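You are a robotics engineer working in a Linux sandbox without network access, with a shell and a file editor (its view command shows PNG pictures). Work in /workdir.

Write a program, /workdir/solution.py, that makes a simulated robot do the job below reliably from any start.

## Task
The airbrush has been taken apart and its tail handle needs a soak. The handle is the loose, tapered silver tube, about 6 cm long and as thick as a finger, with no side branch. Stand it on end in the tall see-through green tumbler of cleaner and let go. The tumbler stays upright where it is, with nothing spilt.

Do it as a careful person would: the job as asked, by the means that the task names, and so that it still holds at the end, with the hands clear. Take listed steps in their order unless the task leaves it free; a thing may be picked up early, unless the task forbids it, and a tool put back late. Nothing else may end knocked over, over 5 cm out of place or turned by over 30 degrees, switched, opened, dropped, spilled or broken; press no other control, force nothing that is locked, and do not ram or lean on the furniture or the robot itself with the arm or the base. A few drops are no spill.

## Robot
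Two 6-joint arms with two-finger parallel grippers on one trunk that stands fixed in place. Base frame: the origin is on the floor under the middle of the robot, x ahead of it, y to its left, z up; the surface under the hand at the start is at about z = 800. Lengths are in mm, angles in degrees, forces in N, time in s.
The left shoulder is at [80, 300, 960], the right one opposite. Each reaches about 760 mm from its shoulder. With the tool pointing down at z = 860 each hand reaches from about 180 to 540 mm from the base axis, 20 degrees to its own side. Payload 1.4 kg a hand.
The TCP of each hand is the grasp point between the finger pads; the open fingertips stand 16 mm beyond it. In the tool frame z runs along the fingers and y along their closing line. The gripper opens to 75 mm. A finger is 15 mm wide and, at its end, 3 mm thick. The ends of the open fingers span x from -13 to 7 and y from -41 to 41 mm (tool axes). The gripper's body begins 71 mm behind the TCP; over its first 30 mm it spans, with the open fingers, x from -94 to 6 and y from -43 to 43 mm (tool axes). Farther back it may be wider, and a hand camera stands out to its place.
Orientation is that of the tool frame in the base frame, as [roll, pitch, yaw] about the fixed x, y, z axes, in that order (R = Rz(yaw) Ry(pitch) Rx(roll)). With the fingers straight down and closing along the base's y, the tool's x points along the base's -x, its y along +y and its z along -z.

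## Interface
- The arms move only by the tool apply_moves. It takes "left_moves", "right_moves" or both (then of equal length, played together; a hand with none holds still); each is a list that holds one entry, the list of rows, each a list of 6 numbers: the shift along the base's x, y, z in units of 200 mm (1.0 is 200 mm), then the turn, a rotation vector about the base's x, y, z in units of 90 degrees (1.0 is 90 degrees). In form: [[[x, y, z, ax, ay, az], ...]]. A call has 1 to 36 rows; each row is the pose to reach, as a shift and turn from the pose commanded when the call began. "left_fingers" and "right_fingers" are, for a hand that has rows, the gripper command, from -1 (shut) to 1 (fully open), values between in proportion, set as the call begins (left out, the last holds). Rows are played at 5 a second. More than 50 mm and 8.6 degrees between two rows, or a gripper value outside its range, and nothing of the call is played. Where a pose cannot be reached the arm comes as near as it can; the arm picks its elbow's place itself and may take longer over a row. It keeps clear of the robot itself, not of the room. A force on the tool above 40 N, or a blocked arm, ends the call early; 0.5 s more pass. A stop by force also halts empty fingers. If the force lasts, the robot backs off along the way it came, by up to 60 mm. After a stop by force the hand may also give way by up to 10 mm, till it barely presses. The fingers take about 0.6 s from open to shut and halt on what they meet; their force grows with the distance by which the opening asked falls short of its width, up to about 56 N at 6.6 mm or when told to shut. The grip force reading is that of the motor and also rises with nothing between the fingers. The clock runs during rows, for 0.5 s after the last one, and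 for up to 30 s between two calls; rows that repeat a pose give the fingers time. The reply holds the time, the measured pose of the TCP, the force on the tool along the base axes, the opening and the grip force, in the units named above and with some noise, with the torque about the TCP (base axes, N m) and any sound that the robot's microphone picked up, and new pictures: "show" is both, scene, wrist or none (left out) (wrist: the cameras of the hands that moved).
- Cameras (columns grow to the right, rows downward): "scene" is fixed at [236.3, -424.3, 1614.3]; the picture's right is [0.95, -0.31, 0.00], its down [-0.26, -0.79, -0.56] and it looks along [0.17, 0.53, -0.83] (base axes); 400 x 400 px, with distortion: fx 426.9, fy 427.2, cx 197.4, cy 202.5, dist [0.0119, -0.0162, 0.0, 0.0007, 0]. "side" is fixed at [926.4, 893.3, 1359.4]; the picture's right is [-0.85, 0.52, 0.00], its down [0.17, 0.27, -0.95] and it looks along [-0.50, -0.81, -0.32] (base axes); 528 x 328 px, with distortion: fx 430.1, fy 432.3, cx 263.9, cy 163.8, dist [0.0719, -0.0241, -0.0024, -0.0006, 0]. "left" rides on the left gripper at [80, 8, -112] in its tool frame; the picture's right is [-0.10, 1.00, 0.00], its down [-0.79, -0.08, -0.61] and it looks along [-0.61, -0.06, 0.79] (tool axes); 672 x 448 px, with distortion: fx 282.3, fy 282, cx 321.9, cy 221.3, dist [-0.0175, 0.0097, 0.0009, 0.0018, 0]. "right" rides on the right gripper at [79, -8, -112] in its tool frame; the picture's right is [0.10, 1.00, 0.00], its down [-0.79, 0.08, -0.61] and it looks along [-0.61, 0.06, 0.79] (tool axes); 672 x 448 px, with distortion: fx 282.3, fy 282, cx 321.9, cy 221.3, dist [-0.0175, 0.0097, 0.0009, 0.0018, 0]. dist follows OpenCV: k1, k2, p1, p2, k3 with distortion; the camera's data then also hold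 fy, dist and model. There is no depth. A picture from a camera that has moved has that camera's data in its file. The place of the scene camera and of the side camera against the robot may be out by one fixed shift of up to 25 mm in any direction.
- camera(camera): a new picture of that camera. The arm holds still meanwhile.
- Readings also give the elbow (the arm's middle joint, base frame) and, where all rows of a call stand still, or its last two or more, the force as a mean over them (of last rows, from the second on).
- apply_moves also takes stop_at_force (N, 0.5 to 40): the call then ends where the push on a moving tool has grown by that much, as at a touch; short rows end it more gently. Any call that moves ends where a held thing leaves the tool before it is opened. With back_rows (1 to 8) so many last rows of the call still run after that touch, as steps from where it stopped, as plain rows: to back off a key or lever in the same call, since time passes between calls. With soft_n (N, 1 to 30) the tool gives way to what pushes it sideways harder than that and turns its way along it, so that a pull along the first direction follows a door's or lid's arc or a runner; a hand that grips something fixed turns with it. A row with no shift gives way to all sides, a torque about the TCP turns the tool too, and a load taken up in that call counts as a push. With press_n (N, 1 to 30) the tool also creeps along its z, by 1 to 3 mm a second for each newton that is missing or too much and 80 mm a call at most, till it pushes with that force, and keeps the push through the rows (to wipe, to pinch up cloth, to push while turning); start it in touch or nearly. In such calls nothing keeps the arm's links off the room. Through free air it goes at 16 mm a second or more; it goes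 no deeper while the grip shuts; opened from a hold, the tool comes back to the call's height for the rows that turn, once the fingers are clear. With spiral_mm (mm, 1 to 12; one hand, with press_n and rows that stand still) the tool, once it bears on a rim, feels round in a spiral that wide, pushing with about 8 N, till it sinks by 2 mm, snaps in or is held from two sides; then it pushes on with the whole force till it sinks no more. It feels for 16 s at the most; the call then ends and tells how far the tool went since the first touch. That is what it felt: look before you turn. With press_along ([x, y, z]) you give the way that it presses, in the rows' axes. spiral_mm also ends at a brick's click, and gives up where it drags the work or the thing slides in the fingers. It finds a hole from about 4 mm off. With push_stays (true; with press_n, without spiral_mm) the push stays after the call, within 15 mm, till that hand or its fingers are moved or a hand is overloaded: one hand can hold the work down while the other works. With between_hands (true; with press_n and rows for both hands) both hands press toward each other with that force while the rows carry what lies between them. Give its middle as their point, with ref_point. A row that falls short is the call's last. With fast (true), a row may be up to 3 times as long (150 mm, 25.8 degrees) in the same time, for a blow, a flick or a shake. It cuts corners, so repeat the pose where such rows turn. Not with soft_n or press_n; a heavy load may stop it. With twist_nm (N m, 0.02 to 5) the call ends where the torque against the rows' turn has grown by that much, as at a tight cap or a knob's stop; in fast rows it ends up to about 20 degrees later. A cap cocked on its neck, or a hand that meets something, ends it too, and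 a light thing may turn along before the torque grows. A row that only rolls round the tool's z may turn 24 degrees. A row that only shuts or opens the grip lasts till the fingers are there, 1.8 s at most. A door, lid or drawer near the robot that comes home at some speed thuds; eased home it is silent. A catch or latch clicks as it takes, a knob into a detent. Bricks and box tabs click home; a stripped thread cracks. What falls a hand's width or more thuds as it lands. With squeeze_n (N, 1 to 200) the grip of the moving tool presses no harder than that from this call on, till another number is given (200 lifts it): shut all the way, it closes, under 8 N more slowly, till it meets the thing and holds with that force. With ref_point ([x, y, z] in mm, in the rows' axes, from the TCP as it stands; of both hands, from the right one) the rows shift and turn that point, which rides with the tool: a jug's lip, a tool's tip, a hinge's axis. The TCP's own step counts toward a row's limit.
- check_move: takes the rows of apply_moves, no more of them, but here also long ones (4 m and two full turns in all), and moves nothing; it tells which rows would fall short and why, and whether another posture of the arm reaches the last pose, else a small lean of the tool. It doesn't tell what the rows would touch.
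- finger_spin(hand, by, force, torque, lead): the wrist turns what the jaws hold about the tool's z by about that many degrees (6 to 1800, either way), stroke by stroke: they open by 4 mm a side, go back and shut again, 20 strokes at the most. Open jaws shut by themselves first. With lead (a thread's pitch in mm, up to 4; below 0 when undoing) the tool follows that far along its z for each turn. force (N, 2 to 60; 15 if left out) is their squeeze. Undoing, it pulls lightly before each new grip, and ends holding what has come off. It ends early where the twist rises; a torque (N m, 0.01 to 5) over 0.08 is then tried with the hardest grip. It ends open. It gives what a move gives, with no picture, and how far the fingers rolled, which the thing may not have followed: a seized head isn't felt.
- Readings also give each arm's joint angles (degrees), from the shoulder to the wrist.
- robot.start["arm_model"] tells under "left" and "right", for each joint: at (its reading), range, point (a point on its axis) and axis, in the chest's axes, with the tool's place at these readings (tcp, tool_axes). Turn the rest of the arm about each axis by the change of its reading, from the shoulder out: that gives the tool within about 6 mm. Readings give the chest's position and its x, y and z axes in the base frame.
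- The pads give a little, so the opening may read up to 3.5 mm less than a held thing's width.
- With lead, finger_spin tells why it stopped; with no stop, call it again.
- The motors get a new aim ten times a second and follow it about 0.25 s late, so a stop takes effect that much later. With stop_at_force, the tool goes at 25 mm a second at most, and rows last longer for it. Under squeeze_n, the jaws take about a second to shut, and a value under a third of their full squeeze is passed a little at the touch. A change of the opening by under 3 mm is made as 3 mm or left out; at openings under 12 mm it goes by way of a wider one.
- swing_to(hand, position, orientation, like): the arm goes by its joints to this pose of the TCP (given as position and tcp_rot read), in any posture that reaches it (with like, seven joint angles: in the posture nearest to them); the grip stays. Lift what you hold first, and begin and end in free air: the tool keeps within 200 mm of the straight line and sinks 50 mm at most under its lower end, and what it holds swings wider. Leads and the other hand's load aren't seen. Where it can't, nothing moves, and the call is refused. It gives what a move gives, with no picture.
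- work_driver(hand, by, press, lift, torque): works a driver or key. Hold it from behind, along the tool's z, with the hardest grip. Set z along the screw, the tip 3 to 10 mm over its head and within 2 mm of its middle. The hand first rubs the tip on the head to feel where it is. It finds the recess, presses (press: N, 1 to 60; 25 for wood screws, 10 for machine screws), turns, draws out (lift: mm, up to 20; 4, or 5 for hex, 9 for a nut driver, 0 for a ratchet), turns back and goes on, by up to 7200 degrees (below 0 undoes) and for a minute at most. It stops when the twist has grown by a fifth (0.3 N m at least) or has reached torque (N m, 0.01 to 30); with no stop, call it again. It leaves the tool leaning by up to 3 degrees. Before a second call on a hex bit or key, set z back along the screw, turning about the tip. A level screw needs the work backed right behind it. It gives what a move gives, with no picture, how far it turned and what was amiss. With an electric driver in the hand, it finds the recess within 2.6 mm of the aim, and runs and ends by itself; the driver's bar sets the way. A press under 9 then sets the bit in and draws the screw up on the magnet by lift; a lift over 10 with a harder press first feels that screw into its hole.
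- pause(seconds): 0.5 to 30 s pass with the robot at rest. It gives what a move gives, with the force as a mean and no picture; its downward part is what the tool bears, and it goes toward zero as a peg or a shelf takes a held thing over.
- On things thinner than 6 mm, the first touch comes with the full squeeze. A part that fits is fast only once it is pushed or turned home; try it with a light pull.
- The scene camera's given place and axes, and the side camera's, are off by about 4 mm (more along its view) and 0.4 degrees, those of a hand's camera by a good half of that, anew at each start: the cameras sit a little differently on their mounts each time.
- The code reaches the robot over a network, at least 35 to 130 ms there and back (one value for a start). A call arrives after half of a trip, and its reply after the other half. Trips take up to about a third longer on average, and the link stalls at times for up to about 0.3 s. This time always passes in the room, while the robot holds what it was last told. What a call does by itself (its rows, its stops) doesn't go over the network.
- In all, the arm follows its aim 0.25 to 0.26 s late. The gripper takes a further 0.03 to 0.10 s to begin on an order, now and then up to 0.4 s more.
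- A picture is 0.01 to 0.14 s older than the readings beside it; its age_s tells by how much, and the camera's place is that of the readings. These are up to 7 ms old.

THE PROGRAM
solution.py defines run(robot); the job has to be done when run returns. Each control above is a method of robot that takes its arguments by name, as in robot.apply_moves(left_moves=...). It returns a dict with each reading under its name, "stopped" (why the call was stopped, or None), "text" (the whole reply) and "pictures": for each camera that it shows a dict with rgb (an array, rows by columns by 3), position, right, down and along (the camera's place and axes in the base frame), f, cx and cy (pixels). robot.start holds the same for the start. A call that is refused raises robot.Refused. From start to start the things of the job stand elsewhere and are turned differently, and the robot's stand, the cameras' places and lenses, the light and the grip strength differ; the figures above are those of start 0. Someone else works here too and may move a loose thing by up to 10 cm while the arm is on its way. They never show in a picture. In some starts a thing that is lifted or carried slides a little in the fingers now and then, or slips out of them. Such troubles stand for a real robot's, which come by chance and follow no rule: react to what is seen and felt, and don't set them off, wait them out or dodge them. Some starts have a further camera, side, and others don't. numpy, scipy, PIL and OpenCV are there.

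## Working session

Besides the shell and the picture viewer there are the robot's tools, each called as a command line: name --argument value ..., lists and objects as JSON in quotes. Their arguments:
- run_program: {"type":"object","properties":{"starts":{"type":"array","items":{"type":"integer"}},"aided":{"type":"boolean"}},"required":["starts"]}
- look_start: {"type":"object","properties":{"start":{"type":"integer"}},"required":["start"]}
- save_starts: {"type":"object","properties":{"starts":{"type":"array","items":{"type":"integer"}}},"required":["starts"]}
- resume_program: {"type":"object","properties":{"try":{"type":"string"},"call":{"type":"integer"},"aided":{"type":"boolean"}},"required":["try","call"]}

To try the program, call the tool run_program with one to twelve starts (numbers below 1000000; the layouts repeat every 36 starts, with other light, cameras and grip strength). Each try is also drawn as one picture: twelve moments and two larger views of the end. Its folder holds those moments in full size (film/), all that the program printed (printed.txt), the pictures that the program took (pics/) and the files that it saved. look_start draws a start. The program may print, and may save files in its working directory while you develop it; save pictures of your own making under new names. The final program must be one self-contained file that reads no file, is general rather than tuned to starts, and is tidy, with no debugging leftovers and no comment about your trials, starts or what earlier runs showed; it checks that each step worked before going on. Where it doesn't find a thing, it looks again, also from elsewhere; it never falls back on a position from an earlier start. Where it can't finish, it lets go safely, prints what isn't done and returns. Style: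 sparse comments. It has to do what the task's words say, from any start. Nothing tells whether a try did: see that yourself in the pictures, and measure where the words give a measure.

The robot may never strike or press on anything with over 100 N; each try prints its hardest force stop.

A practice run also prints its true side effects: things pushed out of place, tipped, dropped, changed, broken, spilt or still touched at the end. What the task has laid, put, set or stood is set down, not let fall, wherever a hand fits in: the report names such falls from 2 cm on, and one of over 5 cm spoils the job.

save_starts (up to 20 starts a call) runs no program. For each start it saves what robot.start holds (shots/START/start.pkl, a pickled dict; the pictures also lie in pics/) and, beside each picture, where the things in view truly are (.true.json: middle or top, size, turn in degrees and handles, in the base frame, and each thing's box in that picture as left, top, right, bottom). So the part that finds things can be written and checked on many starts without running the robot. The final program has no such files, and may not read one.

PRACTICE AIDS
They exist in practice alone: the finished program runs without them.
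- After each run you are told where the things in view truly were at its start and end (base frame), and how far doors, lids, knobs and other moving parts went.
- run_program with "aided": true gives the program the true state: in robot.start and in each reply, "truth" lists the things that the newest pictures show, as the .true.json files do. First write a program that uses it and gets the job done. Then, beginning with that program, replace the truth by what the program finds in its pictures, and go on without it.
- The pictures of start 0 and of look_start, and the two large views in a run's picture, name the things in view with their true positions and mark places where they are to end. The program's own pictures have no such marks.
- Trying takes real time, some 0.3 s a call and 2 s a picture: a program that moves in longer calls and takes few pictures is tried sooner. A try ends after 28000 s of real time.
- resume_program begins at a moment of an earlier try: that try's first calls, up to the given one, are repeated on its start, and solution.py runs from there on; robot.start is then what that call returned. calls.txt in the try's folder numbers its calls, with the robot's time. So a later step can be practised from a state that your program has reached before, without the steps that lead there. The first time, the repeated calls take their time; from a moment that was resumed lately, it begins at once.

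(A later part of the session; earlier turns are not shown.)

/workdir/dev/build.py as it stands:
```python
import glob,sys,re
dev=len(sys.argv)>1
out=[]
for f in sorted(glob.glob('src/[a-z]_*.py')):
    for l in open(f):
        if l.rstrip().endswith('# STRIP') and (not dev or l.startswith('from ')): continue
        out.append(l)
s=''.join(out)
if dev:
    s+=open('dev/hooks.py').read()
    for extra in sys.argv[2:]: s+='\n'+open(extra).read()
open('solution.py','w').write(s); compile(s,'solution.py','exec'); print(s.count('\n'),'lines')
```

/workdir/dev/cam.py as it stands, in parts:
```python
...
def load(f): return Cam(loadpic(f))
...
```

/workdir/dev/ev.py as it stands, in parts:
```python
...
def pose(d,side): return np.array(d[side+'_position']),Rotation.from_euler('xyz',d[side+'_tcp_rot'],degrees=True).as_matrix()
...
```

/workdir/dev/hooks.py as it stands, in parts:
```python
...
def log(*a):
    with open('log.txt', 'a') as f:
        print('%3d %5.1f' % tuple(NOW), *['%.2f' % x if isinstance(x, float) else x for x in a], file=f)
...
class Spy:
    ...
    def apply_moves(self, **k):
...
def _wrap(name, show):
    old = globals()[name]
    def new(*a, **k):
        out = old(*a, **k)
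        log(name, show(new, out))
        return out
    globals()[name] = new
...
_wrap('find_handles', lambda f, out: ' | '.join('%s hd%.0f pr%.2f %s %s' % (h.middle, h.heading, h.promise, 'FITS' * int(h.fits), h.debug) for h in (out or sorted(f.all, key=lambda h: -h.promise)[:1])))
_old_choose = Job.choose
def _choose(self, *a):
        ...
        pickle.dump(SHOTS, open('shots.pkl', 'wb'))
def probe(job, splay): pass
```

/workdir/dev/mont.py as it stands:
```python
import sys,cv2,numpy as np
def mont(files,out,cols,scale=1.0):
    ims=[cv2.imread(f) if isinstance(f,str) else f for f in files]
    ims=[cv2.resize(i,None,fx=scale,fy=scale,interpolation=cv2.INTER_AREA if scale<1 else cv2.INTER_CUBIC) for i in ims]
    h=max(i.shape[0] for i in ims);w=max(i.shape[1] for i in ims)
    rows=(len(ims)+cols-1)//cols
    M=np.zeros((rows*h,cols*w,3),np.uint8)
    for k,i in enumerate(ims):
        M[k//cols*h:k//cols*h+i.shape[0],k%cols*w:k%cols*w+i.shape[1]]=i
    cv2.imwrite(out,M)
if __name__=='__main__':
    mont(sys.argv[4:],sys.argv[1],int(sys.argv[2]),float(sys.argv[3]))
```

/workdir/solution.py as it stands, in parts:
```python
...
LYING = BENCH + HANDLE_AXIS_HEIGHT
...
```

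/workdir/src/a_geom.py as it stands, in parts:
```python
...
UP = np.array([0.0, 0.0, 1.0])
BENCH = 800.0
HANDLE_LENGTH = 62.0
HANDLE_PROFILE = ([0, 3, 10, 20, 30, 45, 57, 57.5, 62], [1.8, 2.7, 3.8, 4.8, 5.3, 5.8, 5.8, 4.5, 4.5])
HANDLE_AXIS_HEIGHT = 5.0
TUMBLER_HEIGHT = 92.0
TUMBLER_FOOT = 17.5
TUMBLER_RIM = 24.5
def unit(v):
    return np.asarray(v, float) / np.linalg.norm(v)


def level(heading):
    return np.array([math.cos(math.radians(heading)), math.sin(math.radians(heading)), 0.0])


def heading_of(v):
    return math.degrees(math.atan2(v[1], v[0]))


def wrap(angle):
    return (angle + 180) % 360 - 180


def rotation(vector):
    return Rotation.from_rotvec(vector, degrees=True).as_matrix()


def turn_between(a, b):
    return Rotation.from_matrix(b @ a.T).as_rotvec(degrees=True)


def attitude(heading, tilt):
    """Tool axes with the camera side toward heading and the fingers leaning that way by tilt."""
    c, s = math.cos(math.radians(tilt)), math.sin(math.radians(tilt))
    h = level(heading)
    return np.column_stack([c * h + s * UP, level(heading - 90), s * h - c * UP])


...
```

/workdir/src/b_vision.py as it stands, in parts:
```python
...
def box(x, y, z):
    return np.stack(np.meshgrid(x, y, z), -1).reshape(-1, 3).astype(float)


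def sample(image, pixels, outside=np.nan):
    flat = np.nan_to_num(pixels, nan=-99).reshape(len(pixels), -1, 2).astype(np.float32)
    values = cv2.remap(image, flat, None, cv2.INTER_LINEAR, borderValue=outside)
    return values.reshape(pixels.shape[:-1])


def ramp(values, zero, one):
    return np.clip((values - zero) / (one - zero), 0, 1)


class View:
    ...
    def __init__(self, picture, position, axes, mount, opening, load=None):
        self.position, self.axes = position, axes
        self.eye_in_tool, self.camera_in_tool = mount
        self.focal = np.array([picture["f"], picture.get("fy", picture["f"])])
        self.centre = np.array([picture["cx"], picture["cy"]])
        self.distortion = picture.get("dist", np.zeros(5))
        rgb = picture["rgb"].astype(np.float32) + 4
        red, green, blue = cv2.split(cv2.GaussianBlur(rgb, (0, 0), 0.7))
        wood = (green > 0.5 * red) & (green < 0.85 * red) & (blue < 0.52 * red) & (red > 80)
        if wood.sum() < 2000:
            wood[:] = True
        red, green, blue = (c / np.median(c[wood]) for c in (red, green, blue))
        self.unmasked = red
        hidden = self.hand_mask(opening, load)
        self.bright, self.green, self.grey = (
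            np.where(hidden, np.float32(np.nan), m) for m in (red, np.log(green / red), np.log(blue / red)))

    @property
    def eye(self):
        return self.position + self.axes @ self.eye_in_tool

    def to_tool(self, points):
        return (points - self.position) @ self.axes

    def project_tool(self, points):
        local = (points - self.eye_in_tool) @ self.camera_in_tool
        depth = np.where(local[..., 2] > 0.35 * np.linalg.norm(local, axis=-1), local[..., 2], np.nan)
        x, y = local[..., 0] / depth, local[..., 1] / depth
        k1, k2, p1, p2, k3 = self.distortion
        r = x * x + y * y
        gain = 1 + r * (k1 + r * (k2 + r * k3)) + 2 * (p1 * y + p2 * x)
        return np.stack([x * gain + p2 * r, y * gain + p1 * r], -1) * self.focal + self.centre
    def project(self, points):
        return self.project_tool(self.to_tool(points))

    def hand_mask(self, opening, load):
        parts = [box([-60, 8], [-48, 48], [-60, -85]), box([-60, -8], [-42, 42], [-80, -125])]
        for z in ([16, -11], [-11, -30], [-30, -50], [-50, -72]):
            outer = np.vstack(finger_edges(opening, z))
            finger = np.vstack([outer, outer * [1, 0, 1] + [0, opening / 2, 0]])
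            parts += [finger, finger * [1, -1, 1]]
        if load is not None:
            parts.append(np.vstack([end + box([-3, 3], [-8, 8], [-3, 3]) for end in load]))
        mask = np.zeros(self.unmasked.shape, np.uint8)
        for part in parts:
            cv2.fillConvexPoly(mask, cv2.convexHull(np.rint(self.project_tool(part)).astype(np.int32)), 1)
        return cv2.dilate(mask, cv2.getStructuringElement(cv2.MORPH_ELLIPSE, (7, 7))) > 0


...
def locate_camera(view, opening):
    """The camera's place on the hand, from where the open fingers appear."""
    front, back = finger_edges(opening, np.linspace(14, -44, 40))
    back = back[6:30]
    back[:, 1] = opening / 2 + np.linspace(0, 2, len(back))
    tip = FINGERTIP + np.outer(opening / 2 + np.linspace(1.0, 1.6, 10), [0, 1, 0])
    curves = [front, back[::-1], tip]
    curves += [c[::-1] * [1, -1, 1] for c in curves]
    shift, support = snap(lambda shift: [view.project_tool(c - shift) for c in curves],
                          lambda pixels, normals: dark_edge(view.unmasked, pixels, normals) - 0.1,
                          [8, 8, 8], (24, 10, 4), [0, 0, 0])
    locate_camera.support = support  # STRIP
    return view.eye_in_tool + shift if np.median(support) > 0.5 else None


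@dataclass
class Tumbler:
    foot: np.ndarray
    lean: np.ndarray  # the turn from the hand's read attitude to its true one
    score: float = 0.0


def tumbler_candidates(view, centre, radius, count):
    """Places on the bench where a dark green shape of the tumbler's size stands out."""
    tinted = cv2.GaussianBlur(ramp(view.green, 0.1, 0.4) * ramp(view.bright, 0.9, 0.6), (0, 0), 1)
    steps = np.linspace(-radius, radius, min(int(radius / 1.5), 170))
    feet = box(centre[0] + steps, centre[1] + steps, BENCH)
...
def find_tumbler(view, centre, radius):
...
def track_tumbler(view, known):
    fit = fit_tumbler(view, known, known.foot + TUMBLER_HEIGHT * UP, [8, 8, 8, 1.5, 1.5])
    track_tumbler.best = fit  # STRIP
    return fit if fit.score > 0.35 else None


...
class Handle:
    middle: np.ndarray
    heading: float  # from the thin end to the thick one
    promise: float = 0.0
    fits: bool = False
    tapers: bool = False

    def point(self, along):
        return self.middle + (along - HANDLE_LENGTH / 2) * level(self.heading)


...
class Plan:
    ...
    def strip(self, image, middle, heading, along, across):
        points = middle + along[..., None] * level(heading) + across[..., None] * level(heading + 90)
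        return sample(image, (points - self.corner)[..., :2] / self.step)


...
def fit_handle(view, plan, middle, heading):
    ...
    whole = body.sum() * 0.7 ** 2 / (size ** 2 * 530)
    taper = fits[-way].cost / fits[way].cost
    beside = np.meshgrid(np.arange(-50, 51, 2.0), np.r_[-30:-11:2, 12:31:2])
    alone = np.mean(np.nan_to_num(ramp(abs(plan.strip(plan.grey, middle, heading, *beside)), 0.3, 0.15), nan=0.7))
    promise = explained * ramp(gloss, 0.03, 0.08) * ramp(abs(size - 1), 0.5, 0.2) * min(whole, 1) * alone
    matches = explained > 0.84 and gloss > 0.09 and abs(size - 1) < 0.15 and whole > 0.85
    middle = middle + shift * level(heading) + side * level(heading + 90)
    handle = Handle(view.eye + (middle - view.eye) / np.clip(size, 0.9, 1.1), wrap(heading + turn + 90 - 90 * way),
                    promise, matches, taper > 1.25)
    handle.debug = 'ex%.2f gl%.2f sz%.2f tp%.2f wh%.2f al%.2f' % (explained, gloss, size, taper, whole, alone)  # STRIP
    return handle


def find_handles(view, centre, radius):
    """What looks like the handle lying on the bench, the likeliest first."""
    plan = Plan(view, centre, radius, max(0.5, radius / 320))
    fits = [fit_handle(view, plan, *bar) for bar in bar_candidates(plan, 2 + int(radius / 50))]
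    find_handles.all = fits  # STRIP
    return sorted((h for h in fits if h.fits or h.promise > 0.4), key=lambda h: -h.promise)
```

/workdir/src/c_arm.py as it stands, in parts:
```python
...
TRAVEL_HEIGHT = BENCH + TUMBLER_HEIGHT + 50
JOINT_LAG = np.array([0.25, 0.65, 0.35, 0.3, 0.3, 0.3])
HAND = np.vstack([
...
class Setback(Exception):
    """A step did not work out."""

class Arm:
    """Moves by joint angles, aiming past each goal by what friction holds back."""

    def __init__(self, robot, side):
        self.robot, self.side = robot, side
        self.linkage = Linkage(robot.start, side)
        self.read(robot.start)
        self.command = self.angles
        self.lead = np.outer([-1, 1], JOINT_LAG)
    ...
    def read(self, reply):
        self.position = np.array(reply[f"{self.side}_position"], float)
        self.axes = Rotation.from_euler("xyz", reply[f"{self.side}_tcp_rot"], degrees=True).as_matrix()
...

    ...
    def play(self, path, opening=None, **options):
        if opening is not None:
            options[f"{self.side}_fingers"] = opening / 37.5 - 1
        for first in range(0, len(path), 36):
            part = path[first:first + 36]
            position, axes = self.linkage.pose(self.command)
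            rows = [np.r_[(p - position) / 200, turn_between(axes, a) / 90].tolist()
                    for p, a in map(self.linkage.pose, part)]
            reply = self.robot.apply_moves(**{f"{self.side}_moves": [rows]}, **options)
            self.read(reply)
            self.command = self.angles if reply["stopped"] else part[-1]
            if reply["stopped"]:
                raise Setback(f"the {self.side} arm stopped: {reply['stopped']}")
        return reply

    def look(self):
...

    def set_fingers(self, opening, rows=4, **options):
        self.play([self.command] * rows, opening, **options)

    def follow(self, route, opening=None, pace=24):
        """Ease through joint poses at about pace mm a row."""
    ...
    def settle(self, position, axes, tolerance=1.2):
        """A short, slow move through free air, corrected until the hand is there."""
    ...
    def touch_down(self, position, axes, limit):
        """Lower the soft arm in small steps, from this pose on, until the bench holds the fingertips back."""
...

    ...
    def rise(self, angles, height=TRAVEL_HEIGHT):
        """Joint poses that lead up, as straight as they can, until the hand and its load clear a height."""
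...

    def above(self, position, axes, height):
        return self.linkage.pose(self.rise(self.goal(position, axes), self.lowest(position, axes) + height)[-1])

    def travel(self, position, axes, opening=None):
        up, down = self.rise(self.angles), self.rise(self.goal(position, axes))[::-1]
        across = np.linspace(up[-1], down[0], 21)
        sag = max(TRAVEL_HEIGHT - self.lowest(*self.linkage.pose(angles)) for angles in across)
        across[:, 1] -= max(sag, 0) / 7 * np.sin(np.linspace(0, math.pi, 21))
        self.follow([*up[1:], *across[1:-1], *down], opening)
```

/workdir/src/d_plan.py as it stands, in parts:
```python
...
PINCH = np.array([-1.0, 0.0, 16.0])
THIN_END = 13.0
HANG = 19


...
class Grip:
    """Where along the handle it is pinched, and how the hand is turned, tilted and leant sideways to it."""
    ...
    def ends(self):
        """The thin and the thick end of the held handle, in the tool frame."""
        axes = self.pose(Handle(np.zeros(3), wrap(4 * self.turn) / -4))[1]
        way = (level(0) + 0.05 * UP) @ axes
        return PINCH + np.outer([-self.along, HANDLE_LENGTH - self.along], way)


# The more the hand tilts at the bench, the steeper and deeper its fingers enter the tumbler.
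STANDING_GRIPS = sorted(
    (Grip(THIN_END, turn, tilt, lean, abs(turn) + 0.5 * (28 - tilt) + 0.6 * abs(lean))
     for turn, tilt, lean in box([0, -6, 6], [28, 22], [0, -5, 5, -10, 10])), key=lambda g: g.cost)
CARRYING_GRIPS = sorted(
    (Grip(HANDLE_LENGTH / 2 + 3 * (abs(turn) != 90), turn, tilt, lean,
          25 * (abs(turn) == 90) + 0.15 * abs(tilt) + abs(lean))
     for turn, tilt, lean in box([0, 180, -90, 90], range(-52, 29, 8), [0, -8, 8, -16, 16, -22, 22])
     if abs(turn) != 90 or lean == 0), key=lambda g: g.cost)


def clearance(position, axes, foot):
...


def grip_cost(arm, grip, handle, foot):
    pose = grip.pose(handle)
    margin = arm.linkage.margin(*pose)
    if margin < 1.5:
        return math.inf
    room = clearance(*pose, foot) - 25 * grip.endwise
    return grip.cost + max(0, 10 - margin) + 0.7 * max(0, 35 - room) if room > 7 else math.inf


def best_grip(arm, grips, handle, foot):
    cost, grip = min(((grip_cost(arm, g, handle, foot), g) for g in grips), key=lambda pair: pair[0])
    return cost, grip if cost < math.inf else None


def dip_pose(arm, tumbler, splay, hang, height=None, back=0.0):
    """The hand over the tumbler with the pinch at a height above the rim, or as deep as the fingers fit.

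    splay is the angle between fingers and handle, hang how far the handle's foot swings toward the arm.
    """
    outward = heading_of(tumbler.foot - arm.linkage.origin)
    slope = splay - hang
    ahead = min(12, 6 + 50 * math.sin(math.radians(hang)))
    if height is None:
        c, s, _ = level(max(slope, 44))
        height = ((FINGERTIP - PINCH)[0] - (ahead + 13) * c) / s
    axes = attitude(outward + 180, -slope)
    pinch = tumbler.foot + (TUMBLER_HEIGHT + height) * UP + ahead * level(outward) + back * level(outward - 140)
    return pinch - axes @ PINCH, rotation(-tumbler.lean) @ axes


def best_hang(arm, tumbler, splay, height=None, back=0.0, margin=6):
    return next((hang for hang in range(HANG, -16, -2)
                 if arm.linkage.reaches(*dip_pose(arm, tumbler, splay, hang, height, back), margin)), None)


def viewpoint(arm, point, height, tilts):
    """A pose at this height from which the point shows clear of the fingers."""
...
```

View /workdir/view/a.png

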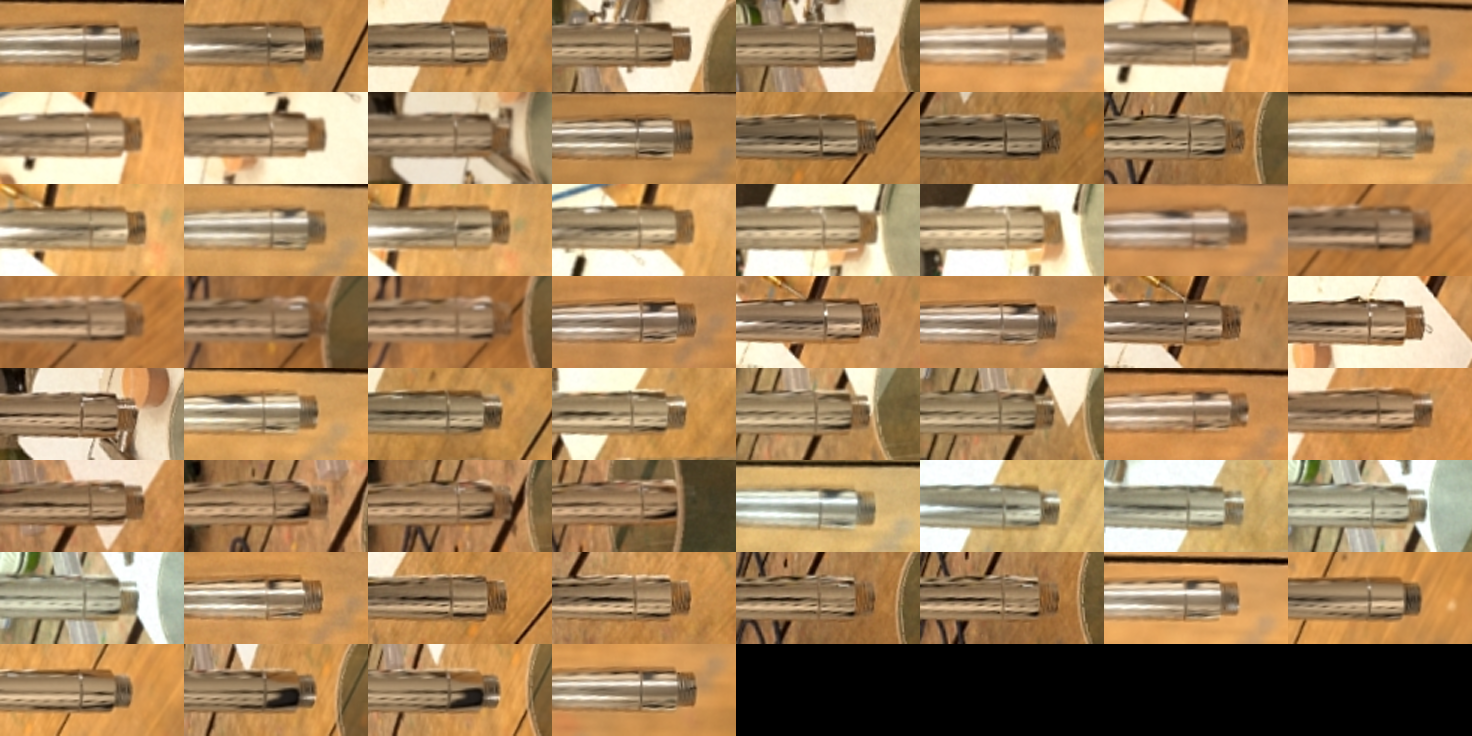

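```bash
cd /workdir && cp -r src src_bak1 && python3 - <<'E'
s=open('src/b_vision.py').read()
s=s.replace("""        self.unmasked = red
        hidden = self.hand_mask(opening, load)
""","""        self.red, self.blue = red, blue
        hidden = self.hand_mask(opening, load)
""").replace("self.unmasked.shape","self.red.shape").replace("view.unmasked","view.red")
s+='''

def still_seated(view, ends):
    """Whether the held handle's thick end, with its thread, shoulder and groove, shows about where it should."""
    step = 0.4
    along, across = np.meshgrid(np.arange(-42, 13, step), np.arange(-12, 12.1, step))
    pixels = view.project_tool(ends[1] + along[..., None] * unit(ends[1] - ends[0]) + across[..., None] * [0, 1, 0])
    slopes = sum(np.abs(np.gradient(np.log(sample(m, pixels, 1)))) for m in (view.red, view.blue / view.red))
    edges = ramp(slopes - 0.7 * slopes[::-1], 0, 0.12)
    along, across = np.meshgrid(np.arange(-18, 1, step), abs(np.arange(-6.8, 6.9, step)))
    radius = np.interp(along + HANDLE_LENGTH, *HANDLE_PROFILE, right=-9)
    sides = ramp(abs(across - radius), 0.6, 0) * np.where(along > -5, 2, 1)
    rings = sum(ramp(abs(along - a), 0.8, 0) for a in (0, -4.5, -15)) * (across < 4.5)
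    score = sum(cv2.matchTemplate(np.float32(edge), np.float32(lines / lines.sum()), cv2.TM_CCORR)
                for edge, lines in zip(edges, (sides, rings))).max(0)
    shift = np.arange(len(score)) * step - 24
    still_seated.debug = shift[score.argmax()], score.max(), score[(shift > -3.5) & (shift < 8)].max()  # STRIP
    return score[(shift > -3.5) & (shift < 8)].max() > max(score.max() - 0.1, 0.65)
'''
open('src/b_vision.py','w').write(s)

s=open('src/d_plan.py').read()
s=s.replace('''    @property
    def width(self):''','''    @property
    def splay(self):
        """The angle between the fingers and a handle that is held by its thin end."""
        return 93 - self.tilt

    @property
    def width(self):''')
s=s.replace('''        """The thin and the thick end of the held handle, in the tool frame."""
        axes = self.pose(Handle(np.zeros(3), wrap(4 * self.turn) / -4))[1]
        way = (level(0) + 0.05 * UP) @ axes
''','''        """The thin and the thick end in the tool frame, once the pads have squared the handle."""
        way = (level(0) + 0.05 * UP) @ attitude(90 * round(self.turn / 90), self.tilt)
''')
open('src/d_plan.py','w').write(s)
E
cat > dev/r3.py <<'E'
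from ev import *
from e_job import *
class R: start=pickle.load(open('shots/0/start.pkl','rb'))
arms=[Arm(R,s) for s in ('right','left')]
for y in range(-150,351,50):
    o=''
    for x in range(350,731,40):
        t=Tumbler(np.array([x,y,800.]),np.zeros(3)); a=arms[0]
        f=lambda h:'  -' if h is None else '%3d'%h
        top=viewpoint(a,t.foot,TRAVEL_HEIGHT+10,[-19,-23,-27])
        o+=f(best_hang(a,t,65,margin=12))+f(best_hang(a,t,65,70))+f(best_hang(a,t,65,70,80))+(' T|' if top else '  |')
    print('%4d'%y,o)
E
python3 dev/r3.py
```

```text
-150  19 19 19 T| 19 19 19 T| 19 19 19 T| 19 19 19 T| 19 19 19 T| 19 19 19 T| 19 19 19 T| 19 19 19 T| 19 19 19 T| 15  9 19  |
-100  19 19 19 T| 19 19 19 T| 19 19 19 T| 19 19 19 T| 19 19 19 T| 19 19 19 T| 19 19 19 T| 19 19 19 T| 19 15 19 T| 11  7 19  |
 -50  19 19 19 T| 19 19 19 T| 19 19 19 T| 19 19 19 T| 19 19 19 T| 19 19 19 T| 19 19 19 T| 19 19 19 T| 17 11 19  |  7  3 17  |
   0  19 19 19 T| 19 19 19 T| 19 19 19 T| 19 19 19 T| 19 19 19 T| 19 19 19 T| 19 19 19 T| 19 15 19 T| 11  7 19  |  3 -1 13  |
  50  19 19 19 T| 19 19 19 T| 19 19 19 T| 19 19 19 T| 19 19 19 T| 19 19 19 T| 19 17 19 T| 15  9 19  |  5  3 15  | -3 -5  7  |
 100  19 19 19 T| 19 19 19 T| 19 19 19 T| 19 19 19 T| 19 19 19 T| 19 17 19 T| 15 11 19  |  7  3 17  | -1 -3  9  |-11-11  1  |
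 150  19 19 19 T| 19 19 19 T| 19 19 19 T| 19 19 19 T| 19 17 19 T| 15 11 19  |  7  3 17  |  1 -3  9  | -9-11  3  |  -  - -3  |
 200  19 19 19 T| 19 19 19 T| 19 19 19 T| 19 15 19 T| 13  9 19  |  7  3 15  | -1 -3  9  | -9-11  3  |  -  - -3  |  -  --11  |
 250  19 19 19 T| 19 15 19 T| 15 11 19  | 11  5 19  |  3  1 13  | -3 -5  7  |-11-13  1  |  -  - -5  |  -  --11  |  -  -  -  |
 300  15 11 19  | 11  5 19  |  5  1 15  | -1 -3  9  | -7 -9  5  |-15-15 -1  |  -  - -7  |  -  --13  |  -  -  -  |  -  -  -  |
 350   3  1 13  | -1 -3  9  | -5 -7  5  |-11-13  1  |  -  - -3  |  -  - -9  |  -  -  -  |  -  -  -  |  -  -  -  |  -  -  -  |
```

```bash
cd /workdir && cat > src/e_job.py <<'E'
from d_plan import *  # STRIP


ATTEMPTS = 9
SURVEYS = [("right", 540, -40), ("left", 540, 40), ("right", 620, -240), ("left", 620, 240)]


class Job:
    def __init__(self, robot):
        self.arms = {side: Arm(robot, side) for side in ("right", "left")}
        self.arm = self.arms["left"]  # the one at work; it is parked before the other takes over
        self.tumbler = None
        self.grip = None
        self.source = None  # where the held handle was taken from
        self.last_seen = None
        self.empty_tumbler = None  # a viewpoint, and what showed inside the tumbler from there
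        self.surveys = []

    def use(self, arm):
        if arm is not self.arm:
            self.arm.park()
        self.arm = arm

    def look_around(self, point, radius):
        """Take a picture, note the tumbler if it shows, and return what may be the handle."""
        view = self.arm.look()
        if radius > 100:
            self.tumbler = find_tumbler(view, point, radius + 50) or self.tumbler
        if radius > 250:
            self.surveys.append(view)
        return [handle for handle in find_handles(view, point, radius)
                if not (self.tumbler and self.tumbler.hides(handle.middle, view.eye))]

    def likely_places(self):
        """Where the handle was last, what far views suggest, then the whole bench bit by bit."""
        if self.last_seen is not None:
            yield self.last_seen
        for side, x, y in SURVEYS:
            point = np.array([x, y, LYING])
            if pose := viewpoint(self.arms[side], point, BENCH + 210, range(-16, -60, -4)):
                self.use(self.arms[side])
                self.arm.travel(*pose, 8)
                yield from (guess.middle for guess in self.look_around(point, 300)[:2])
        yield from box([440, 540, 640], range(-225, 226, 150), LYING)

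    def inspect(self, point):
        point = np.r_[point[:2], LYING]
        for tilts in (range(12, -25, -4), range(-28, -45, -4)):
            for arm in sorted(self.arms.values(), key=lambda a: a is not self.arm):
                if pose := viewpoint(arm, point, TRAVEL_HEIGHT + 10, tilts):
                    self.use(arm)
                    arm.travel(*pose, 75)
                    return next((handle for handle in self.look_around(point, 160) if handle.fits), None)
        return None

    def locate(self):
        handle = self.tumbler = None
        for point in self.likely_places():
            found = self.inspect(point)
            handle = handle or found
            if handle and self.tumbler:
                return handle
        raise NotFound(f"the {'upright tumbler' if handle else 'handle'} was not found on the bench")

    def finishers(self):
        """The arms that can dip the handle well, or else the nearer one."""
        arms = self.arms.values()
        good = [arm for arm in arms if (best_hang(arm, self.tumbler, STANDING_GRIPS[0], margin=12) or 0) >= 11]
        return good or [min(arms, key=lambda arm: np.linalg.norm(arm.linkage.origin - self.tumbler.foot))]

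    def choose(self, handle):
        for arms, grips in ((self.finishers(), STANDING_GRIPS), (self.arms.values(), CARRYING_GRIPS)):
            arm, grip = best_grip(arms, grips, handle, self.tumbler)
            if grip:
                return arm, grip
        raise Setback("the handle lies where no hand can take it")

    def spot_handle(self, expected, radius, taper=1.1):
        for _ in range(2):
            for handle in self.look_around(expected.middle, radius):
                if handle.fits and handle.taper >= taper:
                    self.last_seen = handle.middle
                    return handle
        raise Setback("the handle is no longer where it lay")

    def approach(self, handle):
        """Come down over the handle in stages, and plan afresh if it or the tumbler has been moved."""
        for _ in range(4):
            arm, grip = self.choose(handle)
            self.use(arm)
            for height, taper in ((137, 1.0), (42, 1.1)):
                handle.middle[2] = LYING
                position, axes = grip.pose(handle)
                arm.travel(*arm.above(position, axes, height), grip.opening)
                handle = self.spot_handle(handle, 150, taper)
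                _, grip = best_grip([arm], grips_like(grip), handle, self.tumbler)
                if not grip or not near(grip.pose(handle), (position, axes), 35, 22):
                    break
            else:
                return handle, grip
        raise Setback("the handle could not be approached")

    def straddle(self, handle, grip):
        arm = self.arm
        for _ in range(4):
            arm.settle(*arm.above(*grip.pose(handle), 12), 2)
            handle = self.spot_handle(handle, 70)
            position, axes = grip.pose(handle)
            if not near((position + 12 * UP, axes), (arm.position, arm.axes), 18, 10):
                raise Setback("the handle has moved")
            arm.settle(*arm.above(position, axes, 6), 1.5)
            arm.touch_down(position - 2 * UP, axes, 25)
            handle = self.spot_handle(handle, 70)
            miss = handle.point(grip.along) - arm.position - arm.axes @ PINCH
            ahead, aside = (abs(miss @ level(handle.heading + turn)) for turn in (0, 90))
            log('miss', ahead, aside, miss[2])  # STRIP
            if ahead < (2 if grip.stands else 4) and aside < (2.5 if grip.endwise else 4):
                return handle
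            if max(ahead, aside) > 12:
                break
        raise Setback("the fingers did not come down around the handle")

    def pick(self, handle):
        handle, grip = self.approach(handle)
        self.source = self.straddle(handle, grip)
        arm = self.arm
        self.grip, arm.load = grip, grip.ends()
        arm.set_fingers(0, 7, squeeze_n=25)
        if not -3.5 < arm.opening - grip.width < 2 or arm.opening < 7:
            self.let_go()
            raise Setback("the fingers did not close on the handle as they should")
        arm.lift(BENCH + 50)
        self.check_hold()

    def check_hold(self, in_sight=True):
        view = self.arm.look()
        if self.arm.opening < EMPTY:
            raise Setback("the handle has slipped out")
        if in_sight and self.grip.stands and not still_seated(view, self.arm.load):
            raise Setback("the handle has slid in the fingers")
        return view

    def let_go(self):
        self.arm.set_fingers(self.arm.opening + 5)
        self.arm.set_fingers(max(self.arm.opening, self.grip.opening), 2)
        self.arm.load = self.grip = None

    def resting_places(self):
        """Ways to lay the handle on bare wood so that it can be taken for standing, the best first."""
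        arms = self.finishers()
        if self.grip.stands and self.arm in arms:
            yield self.source
        spots = box(range(400, 600, 25), range(-250, 251, 50), LYING)
        spots = spots[bare_wood(self.surveys, spots) & (np.linalg.norm(spots - self.tumbler.foot, axis=1) > 125)]

        def awkwardness(place):
            margin = max(arm.linkage.margin(*STANDING_GRIPS[0].pose(place)) for arm in arms)
            return 0.02 * np.linalg.norm(place.middle - spots.mean(0)) - min(margin, 25)

        yield from sorted((Handle(spot, heading) for spot in spots for heading in range(-180, 180, 15)),
                          key=awkwardness)

    def free_hand(self):
        """Lay the handle down where it can be taken better, or note where it was lost."""
        arm, grip = self.arm, self.grip
        if grip is None:
            return
        arm.wait(5)
        if arm.opening < EMPTY:
            self.last_seen = arm.position + arm.axes @ arm.load.mean(0)
            arm.load = self.grip = None
            arm.lift(TRAVEL_HEIGHT)
            return
        place = next((p for p in self.resting_places() if grip_cost(arm, grip, p, self.tumbler) < grip.cost + 9),
                     self.source)
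        position, axes = grip.pose(place)
        arm.travel(*arm.above(position, axes, 45))
        arm.touch_down(*arm.above(position, axes, 15), 48)
        self.let_go()
        self.last_seen = place.middle

    def sight_tumbler(self):
        """Carry the handle to where the tumbler shows clear beside it."""
        arm, foot = self.arm, self.tumbler.foot
        sideways = level(heading_of(foot - arm.linkage.origin) - 90)
        for aside in (75, -75, 150, -150):
            point = foot + TUMBLER_HEIGHT / 2 * UP + aside * sideways
            if pose := viewpoint(arm, point, TRAVEL_HEIGHT + 55, range(-20, -60, -4)):
                arm.travel(*pose)
                view = self.check_hold()
                if tumbler := find_tumbler(view, foot, 180):
                    self.tumbler, self.empty_tumbler = tumbler, (pose, contents(view, tumbler))
                    return
        raise Setback("the tumbler is no longer where it stood")

    def dip(self, height=None, back=0.0):
        hang = best_hang(self.arm, self.tumbler, self.grip, height, back)
        if hang is None:
            raise Setback(f"the tumbler is out of the {self.arm.side} arm's reach")
        return dip_pose(self.arm, self.tumbler, self.grip, hang, height, back)

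    def lower(self):
        """Steer the handle down into the mouth; False if the tumbler was lost from sight."""
        arm = self.arm
        for height, back, tolerance in ((70, 80, 6), (70, 0, 2.5), (30, 0, 2.5), (6, 0, 2.5), (None, 0, 1.5)):
            for _ in range(4):
                arm.settle(*self.dip(height, back), tolerance)
                tumbler = track_tumbler(self.check_hold(in_sight=height == 70), self.tumbler)
                if tumbler is None:
                    return False
                self.tumbler = tumbler
                log('dip', height, self.dip(height, back)[0] - arm.position)  # STRIP
                if back or np.linalg.norm(self.dip(height)[0] - arm.position) < 4:
                    break
            else:
                return False
        return True

    def insert(self):
        arm = self.arm
        for _ in range(3):
            self.sight_tumbler()
            if self.lower():
                way_out = self.dip(30)
                arm.set_fingers(arm.opening + 4.5, 6)
                arm.load = self.grip = self.last_seen = None
                arm.settle(*way_out, 6)
                return
            arm.lift(TRAVEL_HEIGHT)
        raise Setback("the handle could not be steered into the tumbler")

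    def is_done(self):
        """Look again from where the empty tumbler was seen: it must stand upright, with something in it."""
        if self.empty_tumbler is None:
            return False
        pose, empty = self.empty_tumbler
        self.arm.travel(*pose)
        self.arm.settle(*pose, 3)
        view = self.arm.look()
        self.empty_tumbler = None
        tumbler = find_tumbler(view, self.tumbler.foot, 60)
        log('contents', tumbler and difference(empty, contents(view, tumbler)))  # STRIP
        return tumbler is not None and difference(empty, contents(view, tumbler)) > 0.02

    def work(self):
        """Returns what stood in the way, or None once the job is done."""
        trouble, searches = "the handle could not be brought into the tumbler", 0
        for attempt in range(ATTEMPTS + 1):
            try:
                self.free_hand()
                if self.is_done():
                    return None
                if attempt == ATTEMPTS or searches == 2:
                    break
                self.pick(self.locate())
                if self.grip.stands:
                    self.insert()
            except Setback as setback:
                print(f"Setback: {setback}.")
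                trouble, searches = str(setback), searches + isinstance(setback, NotFound)
        return trouble

    def withdraw(self):
        try:
            self.free_hand()
            self.arm.park()
        except Setback as setback:
            print(f"The hand could not be withdrawn: {setback}.")


def run(robot):
    job = Job(robot)
    trouble = job.work()
    job.withdraw()
    print(f"Not done: the handle was not seen standing in the tumbler; {trouble}." if trouble
          else "The handle stands in the tumbler.")
E
python3 - <<'E'
def sub(f,*pairs):
    s=open(f).read()
    for a,b in zip(pairs[::2],pairs[1::2]):
        assert s.count(a)==1,(f,a,s.count(a))
        s=s.replace(a,b)
    open(f,'w').write(s)
open('dev/sub.py','w').write('''def sub(f,*pairs):
    s=open(f).read()
    for a,b in zip(pairs[::2],pairs[1::2]):
        assert s.count(a)==1,(f,a,s.count(a))
        s=s.replace(a,b)
    open(f,'w').write(s)
''')
sub('src/a_geom.py','HANDLE_AXIS_HEIGHT = 5.0\n','LYING = BENCH + 5.0\n',
'def attitude(heading','''def near(pose, other, distance, angle):
    return np.linalg.norm(pose[0] - other[0]) < distance and np.linalg.norm(turn_between(pose[1], other[1])) < angle


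def attitude(heading''')
sub('src/b_vision.py','''    score: float = 0.0

''','''    score: float = 0.0

    def hides(self, point, eye):
        ray = point + np.outer(np.linspace(0, TUMBLER_HEIGHT, 20), (eye - point) / (eye - point)[2])
        return np.linalg.norm((ray - self.foot)[:, :2], axis=1).min() < TUMBLER_RIM

''','    tapers: bool = False\n','    taper: float = 1.0  # how much worse the shape fits the other way round\n','matches, taper > 1.25)','matches, taper)',
'''@dataclass
class Handle:''','''def contents(view, tumbler):
    """What shows through the tumbler's wall, on a grid fixed to the tumbler."""
    side, height = np.meshgrid(np.arange(-17, 17.1, 0.5), np.arange(5, 70, 0.5))
    points = (tumbler.foot - view.position + height[..., None] * UP
              + side[..., None] * unit(np.cross(UP, tumbler.foot - view.eye)))
    pixels = view.project_tool(points @ rotation(tumbler.lean) @ view.axes)
    light = np.log(sample(view.red * view.blue, pixels, 1)) / 2
    return cv2.GaussianBlur(light, (0, 0), 1, sigmaY=3) - np.median(light)


def difference(before, after):
    """The root mean square difference of two such images where they overlap best."""
    core = after[5:-5, 5:-5]
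    return math.sqrt(max(cv2.matchTemplate(before, core, cv2.TM_SQDIFF).min(), 0) / core.size)


def bare_wood(views, spots):
    ring = np.array([r * level(a) for r in (10, 25, 40, 55) for a in range(0, 360, 15)])
    wood = [abs(sample(view.grey, view.project(spots[:, None] + ring))) < 0.25 for view in views]
    return np.any(wood, 0).mean(1) > 0.93


@dataclass
class Handle:''')
sub('src/c_arm.py','''class Arm:''','''class NotFound(Setback):
    """A search of the whole bench came to nothing."""


class Arm:''','''            reply = self.robot.apply_moves(**{f"{self.side}_moves": [rows]}, **options)
''','''            try:
                reply = self.robot.apply_moves(**{f"{self.side}_moves": [rows]}, **options)
            except self.robot.Refused as refusal:
                raise Setback(f"a move was refused: {refusal}") from refusal
''','= opening / 37.5 - 1','= min(opening / 37.5 - 1, 1.0)',
'''    def set_fingers(''','''    def wait(self, rows):
        self.play([self.command] * rows)

    def set_fingers(''','''    def above(''','''    def lift(self, height):
        self.follow(self.rise(self.angles, height), pace=10)

    def above(''','''*across[1:-1], *down], opening)
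''','''*across[1:-1], *down], opening)

    def park(self):
        outward = math.copysign(15, self.linkage.origin[1])
        self.travel(self.linkage.origin + 290 * level(outward) + 30 * UP, attitude(outward + 180, -8))
''','JOINT_LAG =','EMPTY = 3.0  # fingers that shut this far hold nothing\nJOINT_LAG =')
sub('src/d_plan.py','''    @property
    def endwise''','''    @property
    def stands(self):
        return self.along == THIN_END

    @property
    def endwise''','def grip_cost(arm, grip, handle, foot):','''def grips_like(grip):
    return [g for g in STANDING_GRIPS + CARRYING_GRIPS if g.along == grip.along and abs(g.turn - grip.turn) < 20
            and abs(g.tilt - grip.tilt) < 10 and abs(g.lean - grip.lean) < 12]


def grip_cost(arm, grip, handle, tumbler):''','clearance(*pose, foot)','clearance(*pose, tumbler.foot)',
'''def best_grip(arm, grips, handle, foot):
    cost, grip = min(((grip_cost(arm, g, handle, foot), g) for g in grips), key=lambda pair: pair[0])
    return cost, grip if cost < math.inf else None
''','''def best_grip(arms, grips, handle, tumbler):
    cost, arm, grip = min(((grip_cost(a, g, handle, tumbler), a, g) for a in arms for g in grips), key=lambda o: o[0])
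    return arm, grip if cost < math.inf else None
''','def dip_pose(arm, tumbler, splay,','def dip_pose(arm, tumbler, grip,',"    splay is the angle between fingers and handle, hang how far the handle's foot swings toward the arm.","    hang is the angle by which the handle's foot swings toward the arm; back stands off to the side.",
'slope = splay - hang','slope = grip.splay - hang','def best_hang(arm, tumbler, splay,','def best_hang(arm, tumbler, grip,','dip_pose(arm, tumbler, splay, hang, height, back), margin','dip_pose(arm, tumbler, grip, hang, height, back), margin',
'''STANDING_GRIPS = sorted(
    (Grip(THIN_END, turn, tilt, lean, abs(turn) + 0.5 * (28 - tilt) + 0.6 * abs(lean))
     for turn, tilt, lean in box([0, -6, 6], [28, 22], [0, -5, 5, -10, 10])), key=lambda g: g.cost)
CARRYING_GRIPS = sorted(
    (Grip(HANDLE_LENGTH / 2 + 3 * (abs(turn) != 90), turn, tilt, lean,
          25 * (abs(turn) == 90) + 0.15 * abs(tilt) + abs(lean))
     for turn, tilt, lean in box([0, 180, -90, 90], range(-52, 29, 8), [0, -8, 8, -16, 16, -22, 22])
     if abs(turn) != 90 or lean == 0), key=lambda g: g.cost)
''','''STANDING_GRIPS = [Grip(THIN_END, turn, tilt, lean, abs(turn) + 0.5 * (28 - tilt) + 0.6 * abs(lean))
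                  for turn, tilt, lean in box([0, -6, 6], [28, 22], [0, -5, 5, -10, 10])]
# These only serve to lay the handle where a standing grip can take it.
CARRYING_GRIPS = [Grip(BALANCE, turn, tilt, lean, 0.15 * abs(tilt) + abs(lean))
                  for turn, tilt, lean in box([0, 180], range(-52, 29, 8), [0, -8, 8, -16, 16, -22, 22])]
CARRYING_GRIPS += [Grip(HANDLE_LENGTH / 2, turn, tilt, 0, 25 + 0.15 * abs(tilt))
                   for turn in (-90, 90) for tilt in range(-52, 29, 8)]
''','THIN_END = 13.0\n','THIN_END = 13.0\nBALANCE = 34.0\n')
sub('dev/hooks.py',"_old_choose =","_wrap('still_seated', lambda f, out: '%s %s' % (np.round(f.debug, 2).tolist(), out))\n_old_choose =","def probe(job, splay): pass\n","""_print = print
def print(*a, **k):
    _print(*a, **k)
    if 'file' not in k: log('PRINT', *a)
""")
E
cat > dev/sum.py <<'E'
import sys,glob,re
for d in sorted(glob.glob('runs/%s*'%sys.argv[1]),key=lambda d:(d[:8],int(d.split('start')[1]))):
    L=open(d+'/log.txt').read().split('\n'); o=[];last=None
    for l in L:
        p=l.split()
        if ' choose ' in l:
            c=' '.join(p[3:]).replace('.0','')
            if c!=last: o.append(c); last=c
        elif 'pick/set_f' in l: o.append('W'+re.search(r' w([\d.-]+)',l)[1]+'@'+p[0])
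        elif ' PRINT ' in l: o.append('<%s: %s>'%(p[0],' '.join(p[3:]).replace('The handle stands in the tumbler.','OK')))
        elif ' contents ' in l: o.append('C'+p[3])
        elif ' miss ' in l: o.append('m')
        elif ' dip ' in l: o.append('d%s:%.0f'%(p[3][:2],sum(float(x)**2 for x in l.split('[')[1].strip(' ]').split())**.5))
        elif 'track_tumbler' in l and 'REJ' in l: o.append('REJ@'+p[0])
    print(d[5:],*L[-2].split()[:2],*o)
E
python3 dev/build.py dev
```

```text
1114 lines
```

run_program --starts '[79,81,83,87]' --aided true

```text
start 79: the program ran to its end; ended at 119 s after 67 calls; force stops 0; side effects: none; picture: runs/016_start79/film.png
truly, at the start (base frame, mm): airbrush handle middle [530.0, -106.0, 805.0], turned 0.0 degrees; rinse tumbler middle [551.0, 131.0, 846.0], turned 70.0 degrees; air valve middle [736.0, 169.0, 806.0], turned 51.0 degrees; needle case middle [784.0, 245.0, 808.0], turned 69.0 degrees; airbrush body middle [756.0, 103.0, 808.0], turned 101.0 degrees; needle guide middle [779.0, 161.0, 803.0], turned -174.0 degrees; needle spring middle [792.0, 153.0, 803.0], turned 8.0 degrees; sculpting spatula middle [789.0, -127.0, 802.0], turned -84.0 degrees; wooden clay tool middle [774.0, -99.0, 805.0], turned -94.0 degrees; blank toy head middle [730.0, -585.0, 914.0], turned -90.0 degrees; blank vinyl toy middle [730.0, -585.0, 855.0], turned -90.0 degrees; airbrush trigger middle [808.0, 182.0, 807.0], turned -90.0 degrees; needle cap middle [804.0, 168.0, 803.0], turned -90.0 degrees; steel pick middle [781.0, -117.0, 803.0], turned -85.0 degrees; turntable plate middle [730.0, -585.0, 819.0], turned to 0.0 degrees (shut 0.0, open 360.0); nozzle head middle [803.0, 153.0, 804.0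], turned -169.0 degrees
truly, at the end (base frame, mm): airbrush handle middle [556.0, 135.0, 835.0], turned 146.0 degrees; rinse tumbler middle [551.0, 131.0, 846.0], turned 70.0 degrees
truly, parts that move: turntable plate turns from 0 (shut) to 360 (open) degrees: 0 at the start, 0 to 0 on the way, 0 at the end; pliers handle turns from 0 (shut) to 28 (open) degrees: -0 at the start, -0 to -0 on the way, -0 at the end
The handle stands in the tumbler.

start 81: the program ran to its end; ended at 209 s after 101 calls; force stops 0; side effects: none; picture: runs/016_start81/film.png
truly, at the start (base frame, mm): airbrush handle middle [530.0, -56.0, 805.0], turned 0.0 degrees; rinse tumbler middle [605.0, 170.0, 846.0], turned -152.0 degrees; air valve middle [736.0, 219.0, 806.0], turned 51.0 degrees; spring guide middle [756.0, 203.0, 805.0], turned 9.0 degrees; top drawer middle [518.0, -400.0, 537.0], slid to 0.0 (shut 0.0, open 315.0); needle case middle [784.0, 295.0, 808.0], turned 69.0 degrees; airbrush body middle [756.0, 153.0, 808.0], turned 101.0 degrees; needle guide middle [779.0, 211.0, 803.0], turned -174.0 degrees; blank toy head middle [730.0, -535.0, 914.0], turned -90.0 degrees; blank vinyl toy middle [730.0, -535.0, 855.0], turned -90.0 degrees; turntable plate middle [730.0, -535.0, 819.0], turned to 0.0 degrees (shut 0.0, open 360.0); needle spring middle [792.0, 203.0, 803.0], turned 8.0 degrees; needle cap middle [804.0, 218.0, 803.0], turned -90.0 degrees; airbrush trigger middle [808.0, 232.0, 807.0], turned -90.0 degrees; nozzle head middle [803.0, 203.0, 804.0], turned -169.0 degrees; small plastic cup middle [767.0, 98.0, 816.0], turned -90.0 degrees
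truly, at the end (base frame, mm): airbrush handle middle [611.0, 170.0, 835.0], turned 83.0 degrees; rinse tumbler middle [605.0, 170.0, 846.0], turned -152.0 degrees; blank toy head middle [730.0, -535.0, 914.0], turned -90.0 degrees; blank vinyl toy middle [730.0, -535.0, 855.0], turned -90.0 degrees
truly, parts that move: top drawer slides from 0 (shut) to 315 (open) mm: 0 at the start, 0 to 0 on the way, 0 at the end; turntable plate turns from 0 (shut) to 360 (open) degrees: 0 at the start, 0 to 0 on the way, 0 at the end; pliers handle turns from 0 (shut) to 28 (open) degrees: -0 at the start, -0 to -0 on the way, -0 at the end
Setback: the handle is no longer where it lay.
The handle stands in the tumbler.

start 83: the program ran to its end; ended at 87 s after 41 calls; force stops 0; side effects: none; picture: runs/016_start83/film.png
truly, at the start (base frame, mm): airbrush handle middle [480.0, -106.0, 805.0], turned 0.0 degrees; rinse tumbler middle [557.0, -30.0, 846.0], turned 64.0 degrees; air valve middle [686.0, 169.0, 806.0], turned 51.0 degrees; needle case middle [734.0, 245.0, 808.0], turned 69.0 degrees; airbrush body middle [706.0, 103.0, 808.0], turned 101.0 degrees; sculpting spatula middle [739.0, -127.0, 802.0], turned -84.0 degrees; wooden clay tool middle [724.0, -99.0, 805.0], turned -94.0 degrees; steel pick middle [731.0, -117.0, 803.0], turned -85.0 degrees; pliers handle middle [754.0, -148.0, 806.0], turned to -0.0 degrees (shut 0.0, open 28.0); pliers middle [747.0, -163.0, 805.0], turned -73.0 degrees; blank toy head middle [680.0, -585.0, 914.0], turned -90.0 degrees; blank vinyl toy middle [680.0, -585.0, 855.0], turned -90.0 degrees; turntable plate middle [680.0, -585.0, 819.0], turned to 0.0 degrees (shut 0.0, open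 360.0); painting turntable middle [680.0, -585.0, 807.0], turned -90.0 degrees; paper towel middle [725.0, 69.0, 803.0], its own corners [[600.0, 206.0, 800.0], [597.0, -48.0, 800.0], [849.0, -77.0, 800.0], [844.0, 190.0, 833.0]], 100% lying open; small plastic cup middle [717.0, 48.0, 816.0], turned -90.0 degrees
truly, at the end (base frame, mm): airbrush handle middle [562.0, -25.0, 835.0], turned 116.0 degrees; rinse tumbler middle [557.0, -30.0, 846.0], turned 64.0 degrees; blank toy head middle [680.0, -585.0, 914.0], turned -90.0 degrees; blank vinyl toy middle [680.0, -585.0, 855.0], turned -90.0 degrees; turntable plate middle [680.0, -585.0, 819.0], turned to 0.0 degrees (shut 0.0, open 360.0); painting turntable middle [680.0, -585.0, 807.0], turned -90.0 degrees; air valve middle [686.0, 169.0, 806.0], turned 51.0 degrees
truly, parts that move: pliers handle turns from 0 (shut) to 28 (open) degrees: -0 at the start, -0 to -0 on the way, -0 at the end; turntable plate turns from 0 (shut) to 360 (open) degrees: 0 at the start, 0 to 0 on the way, 0 at the end
The handle stands in the tumbler.

start 87: the program ran to its end; ended at 92 s after 43 calls; force stops 0; side effects: none; picture: runs/016_start87/film.png
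truly, at the start (base frame, mm): airbrush handle middle [530.0, -106.0, 805.0], turned 0.0 degrees; rinse tumbler middle [508.0, -8.0, 846.0], turned -13.0 degrees; air valve middle [736.0, 169.0, 806.0], turned 51.0 degrees; top drawer middle [518.0, -450.0, 537.0], slid to 0.0 (shut 0.0, open 315.0); needle case middle [784.0, 245.0, 808.0], turned 69.0 degrees; needle guide middle [779.0, 161.0, 803.0], turned -174.0 degrees; airbrush body middle [756.0, 103.0, 808.0], turned 101.0 degrees; needle spring middle [792.0, 153.0, 803.0], turned 8.0 degrees; airbrush trigger middle [808.0, 182.0, 807.0], turned -90.0 degrees; sculpting spatula middle [789.0, -127.0, 802.0], turned -84.0 degrees; blank toy head middle [730.0, -585.0, 914.0], turned -90.0 degrees; blank vinyl toy middle [730.0, -585.0, 855.0], turned -90.0 degrees; wooden clay tool middle [774.0, -99.0, 805.0], turned -94.0 degrees; nozzle head middle [803.0, 153.0, 804.0], turned -169.0 degrees; turntable plate middle [730.0, -585.0, 819.0], turned to 0.0 degrees (shut 0.0, open 360.0); steel pick middle [781.0, -117.0, 803.0], turned -85.0 degrees
truly, at the end (base frame, mm): airbrush handle middle [513.0, -3.0, 835.0], turned 135.0 degrees; rinse tumbler middle [508.0, -8.0, 846.0], turned -13.0 degrees
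truly, parts that move: top drawer slides from 0 (shut) to 315 (open) mm: 0 at the start, 0 to 0 on the way, 0 at the end; turntable plate turns from 0 (shut) to 360 (open) degrees: 0 at the start, 0 to 0 on the way, 0 at the end; pliers handle turns from 0 (shut) to 28 (open) degrees: -0 at the start, -0 to -0 on the way, -0 at the end
The handle stands in the tumbler.
```

```bash
cd /workdir && python3 dev/sum.py 016
```

```text
016_start79 67 119.3 right [13 0 28 0] m W8.0@21 d70:9 d70:7 d70:3 d30:7 d30:2 d6:5 d6:3 dNo:2 C0.12 <67: OK>
016_start81 101 208.7 right [ 34 180 -20 0] left [13 -6 28 0] <11: Setback: the handle is no longer where it lay.> right [ 34 180 -20 0] m m W9.8@50 left [13 0 28 0] m W8.5@78 d70:4 d70:3 d30:4 d6:2 dNo:2 C0.07 <101: OK>
016_start83 41 86.7 right [13 0 28 0] m W8.2@16 d70:8 d70:8 d70:1 d30:1 d6:2 dNo:1 C0.07 <41: OK>
016_start87 43 91.7 right [13 0 28 0] m W8.1@16 d70:12 d70:7 d70:1 d30:2 d6:1 dNo:2 C0.08 <43: OK>
```

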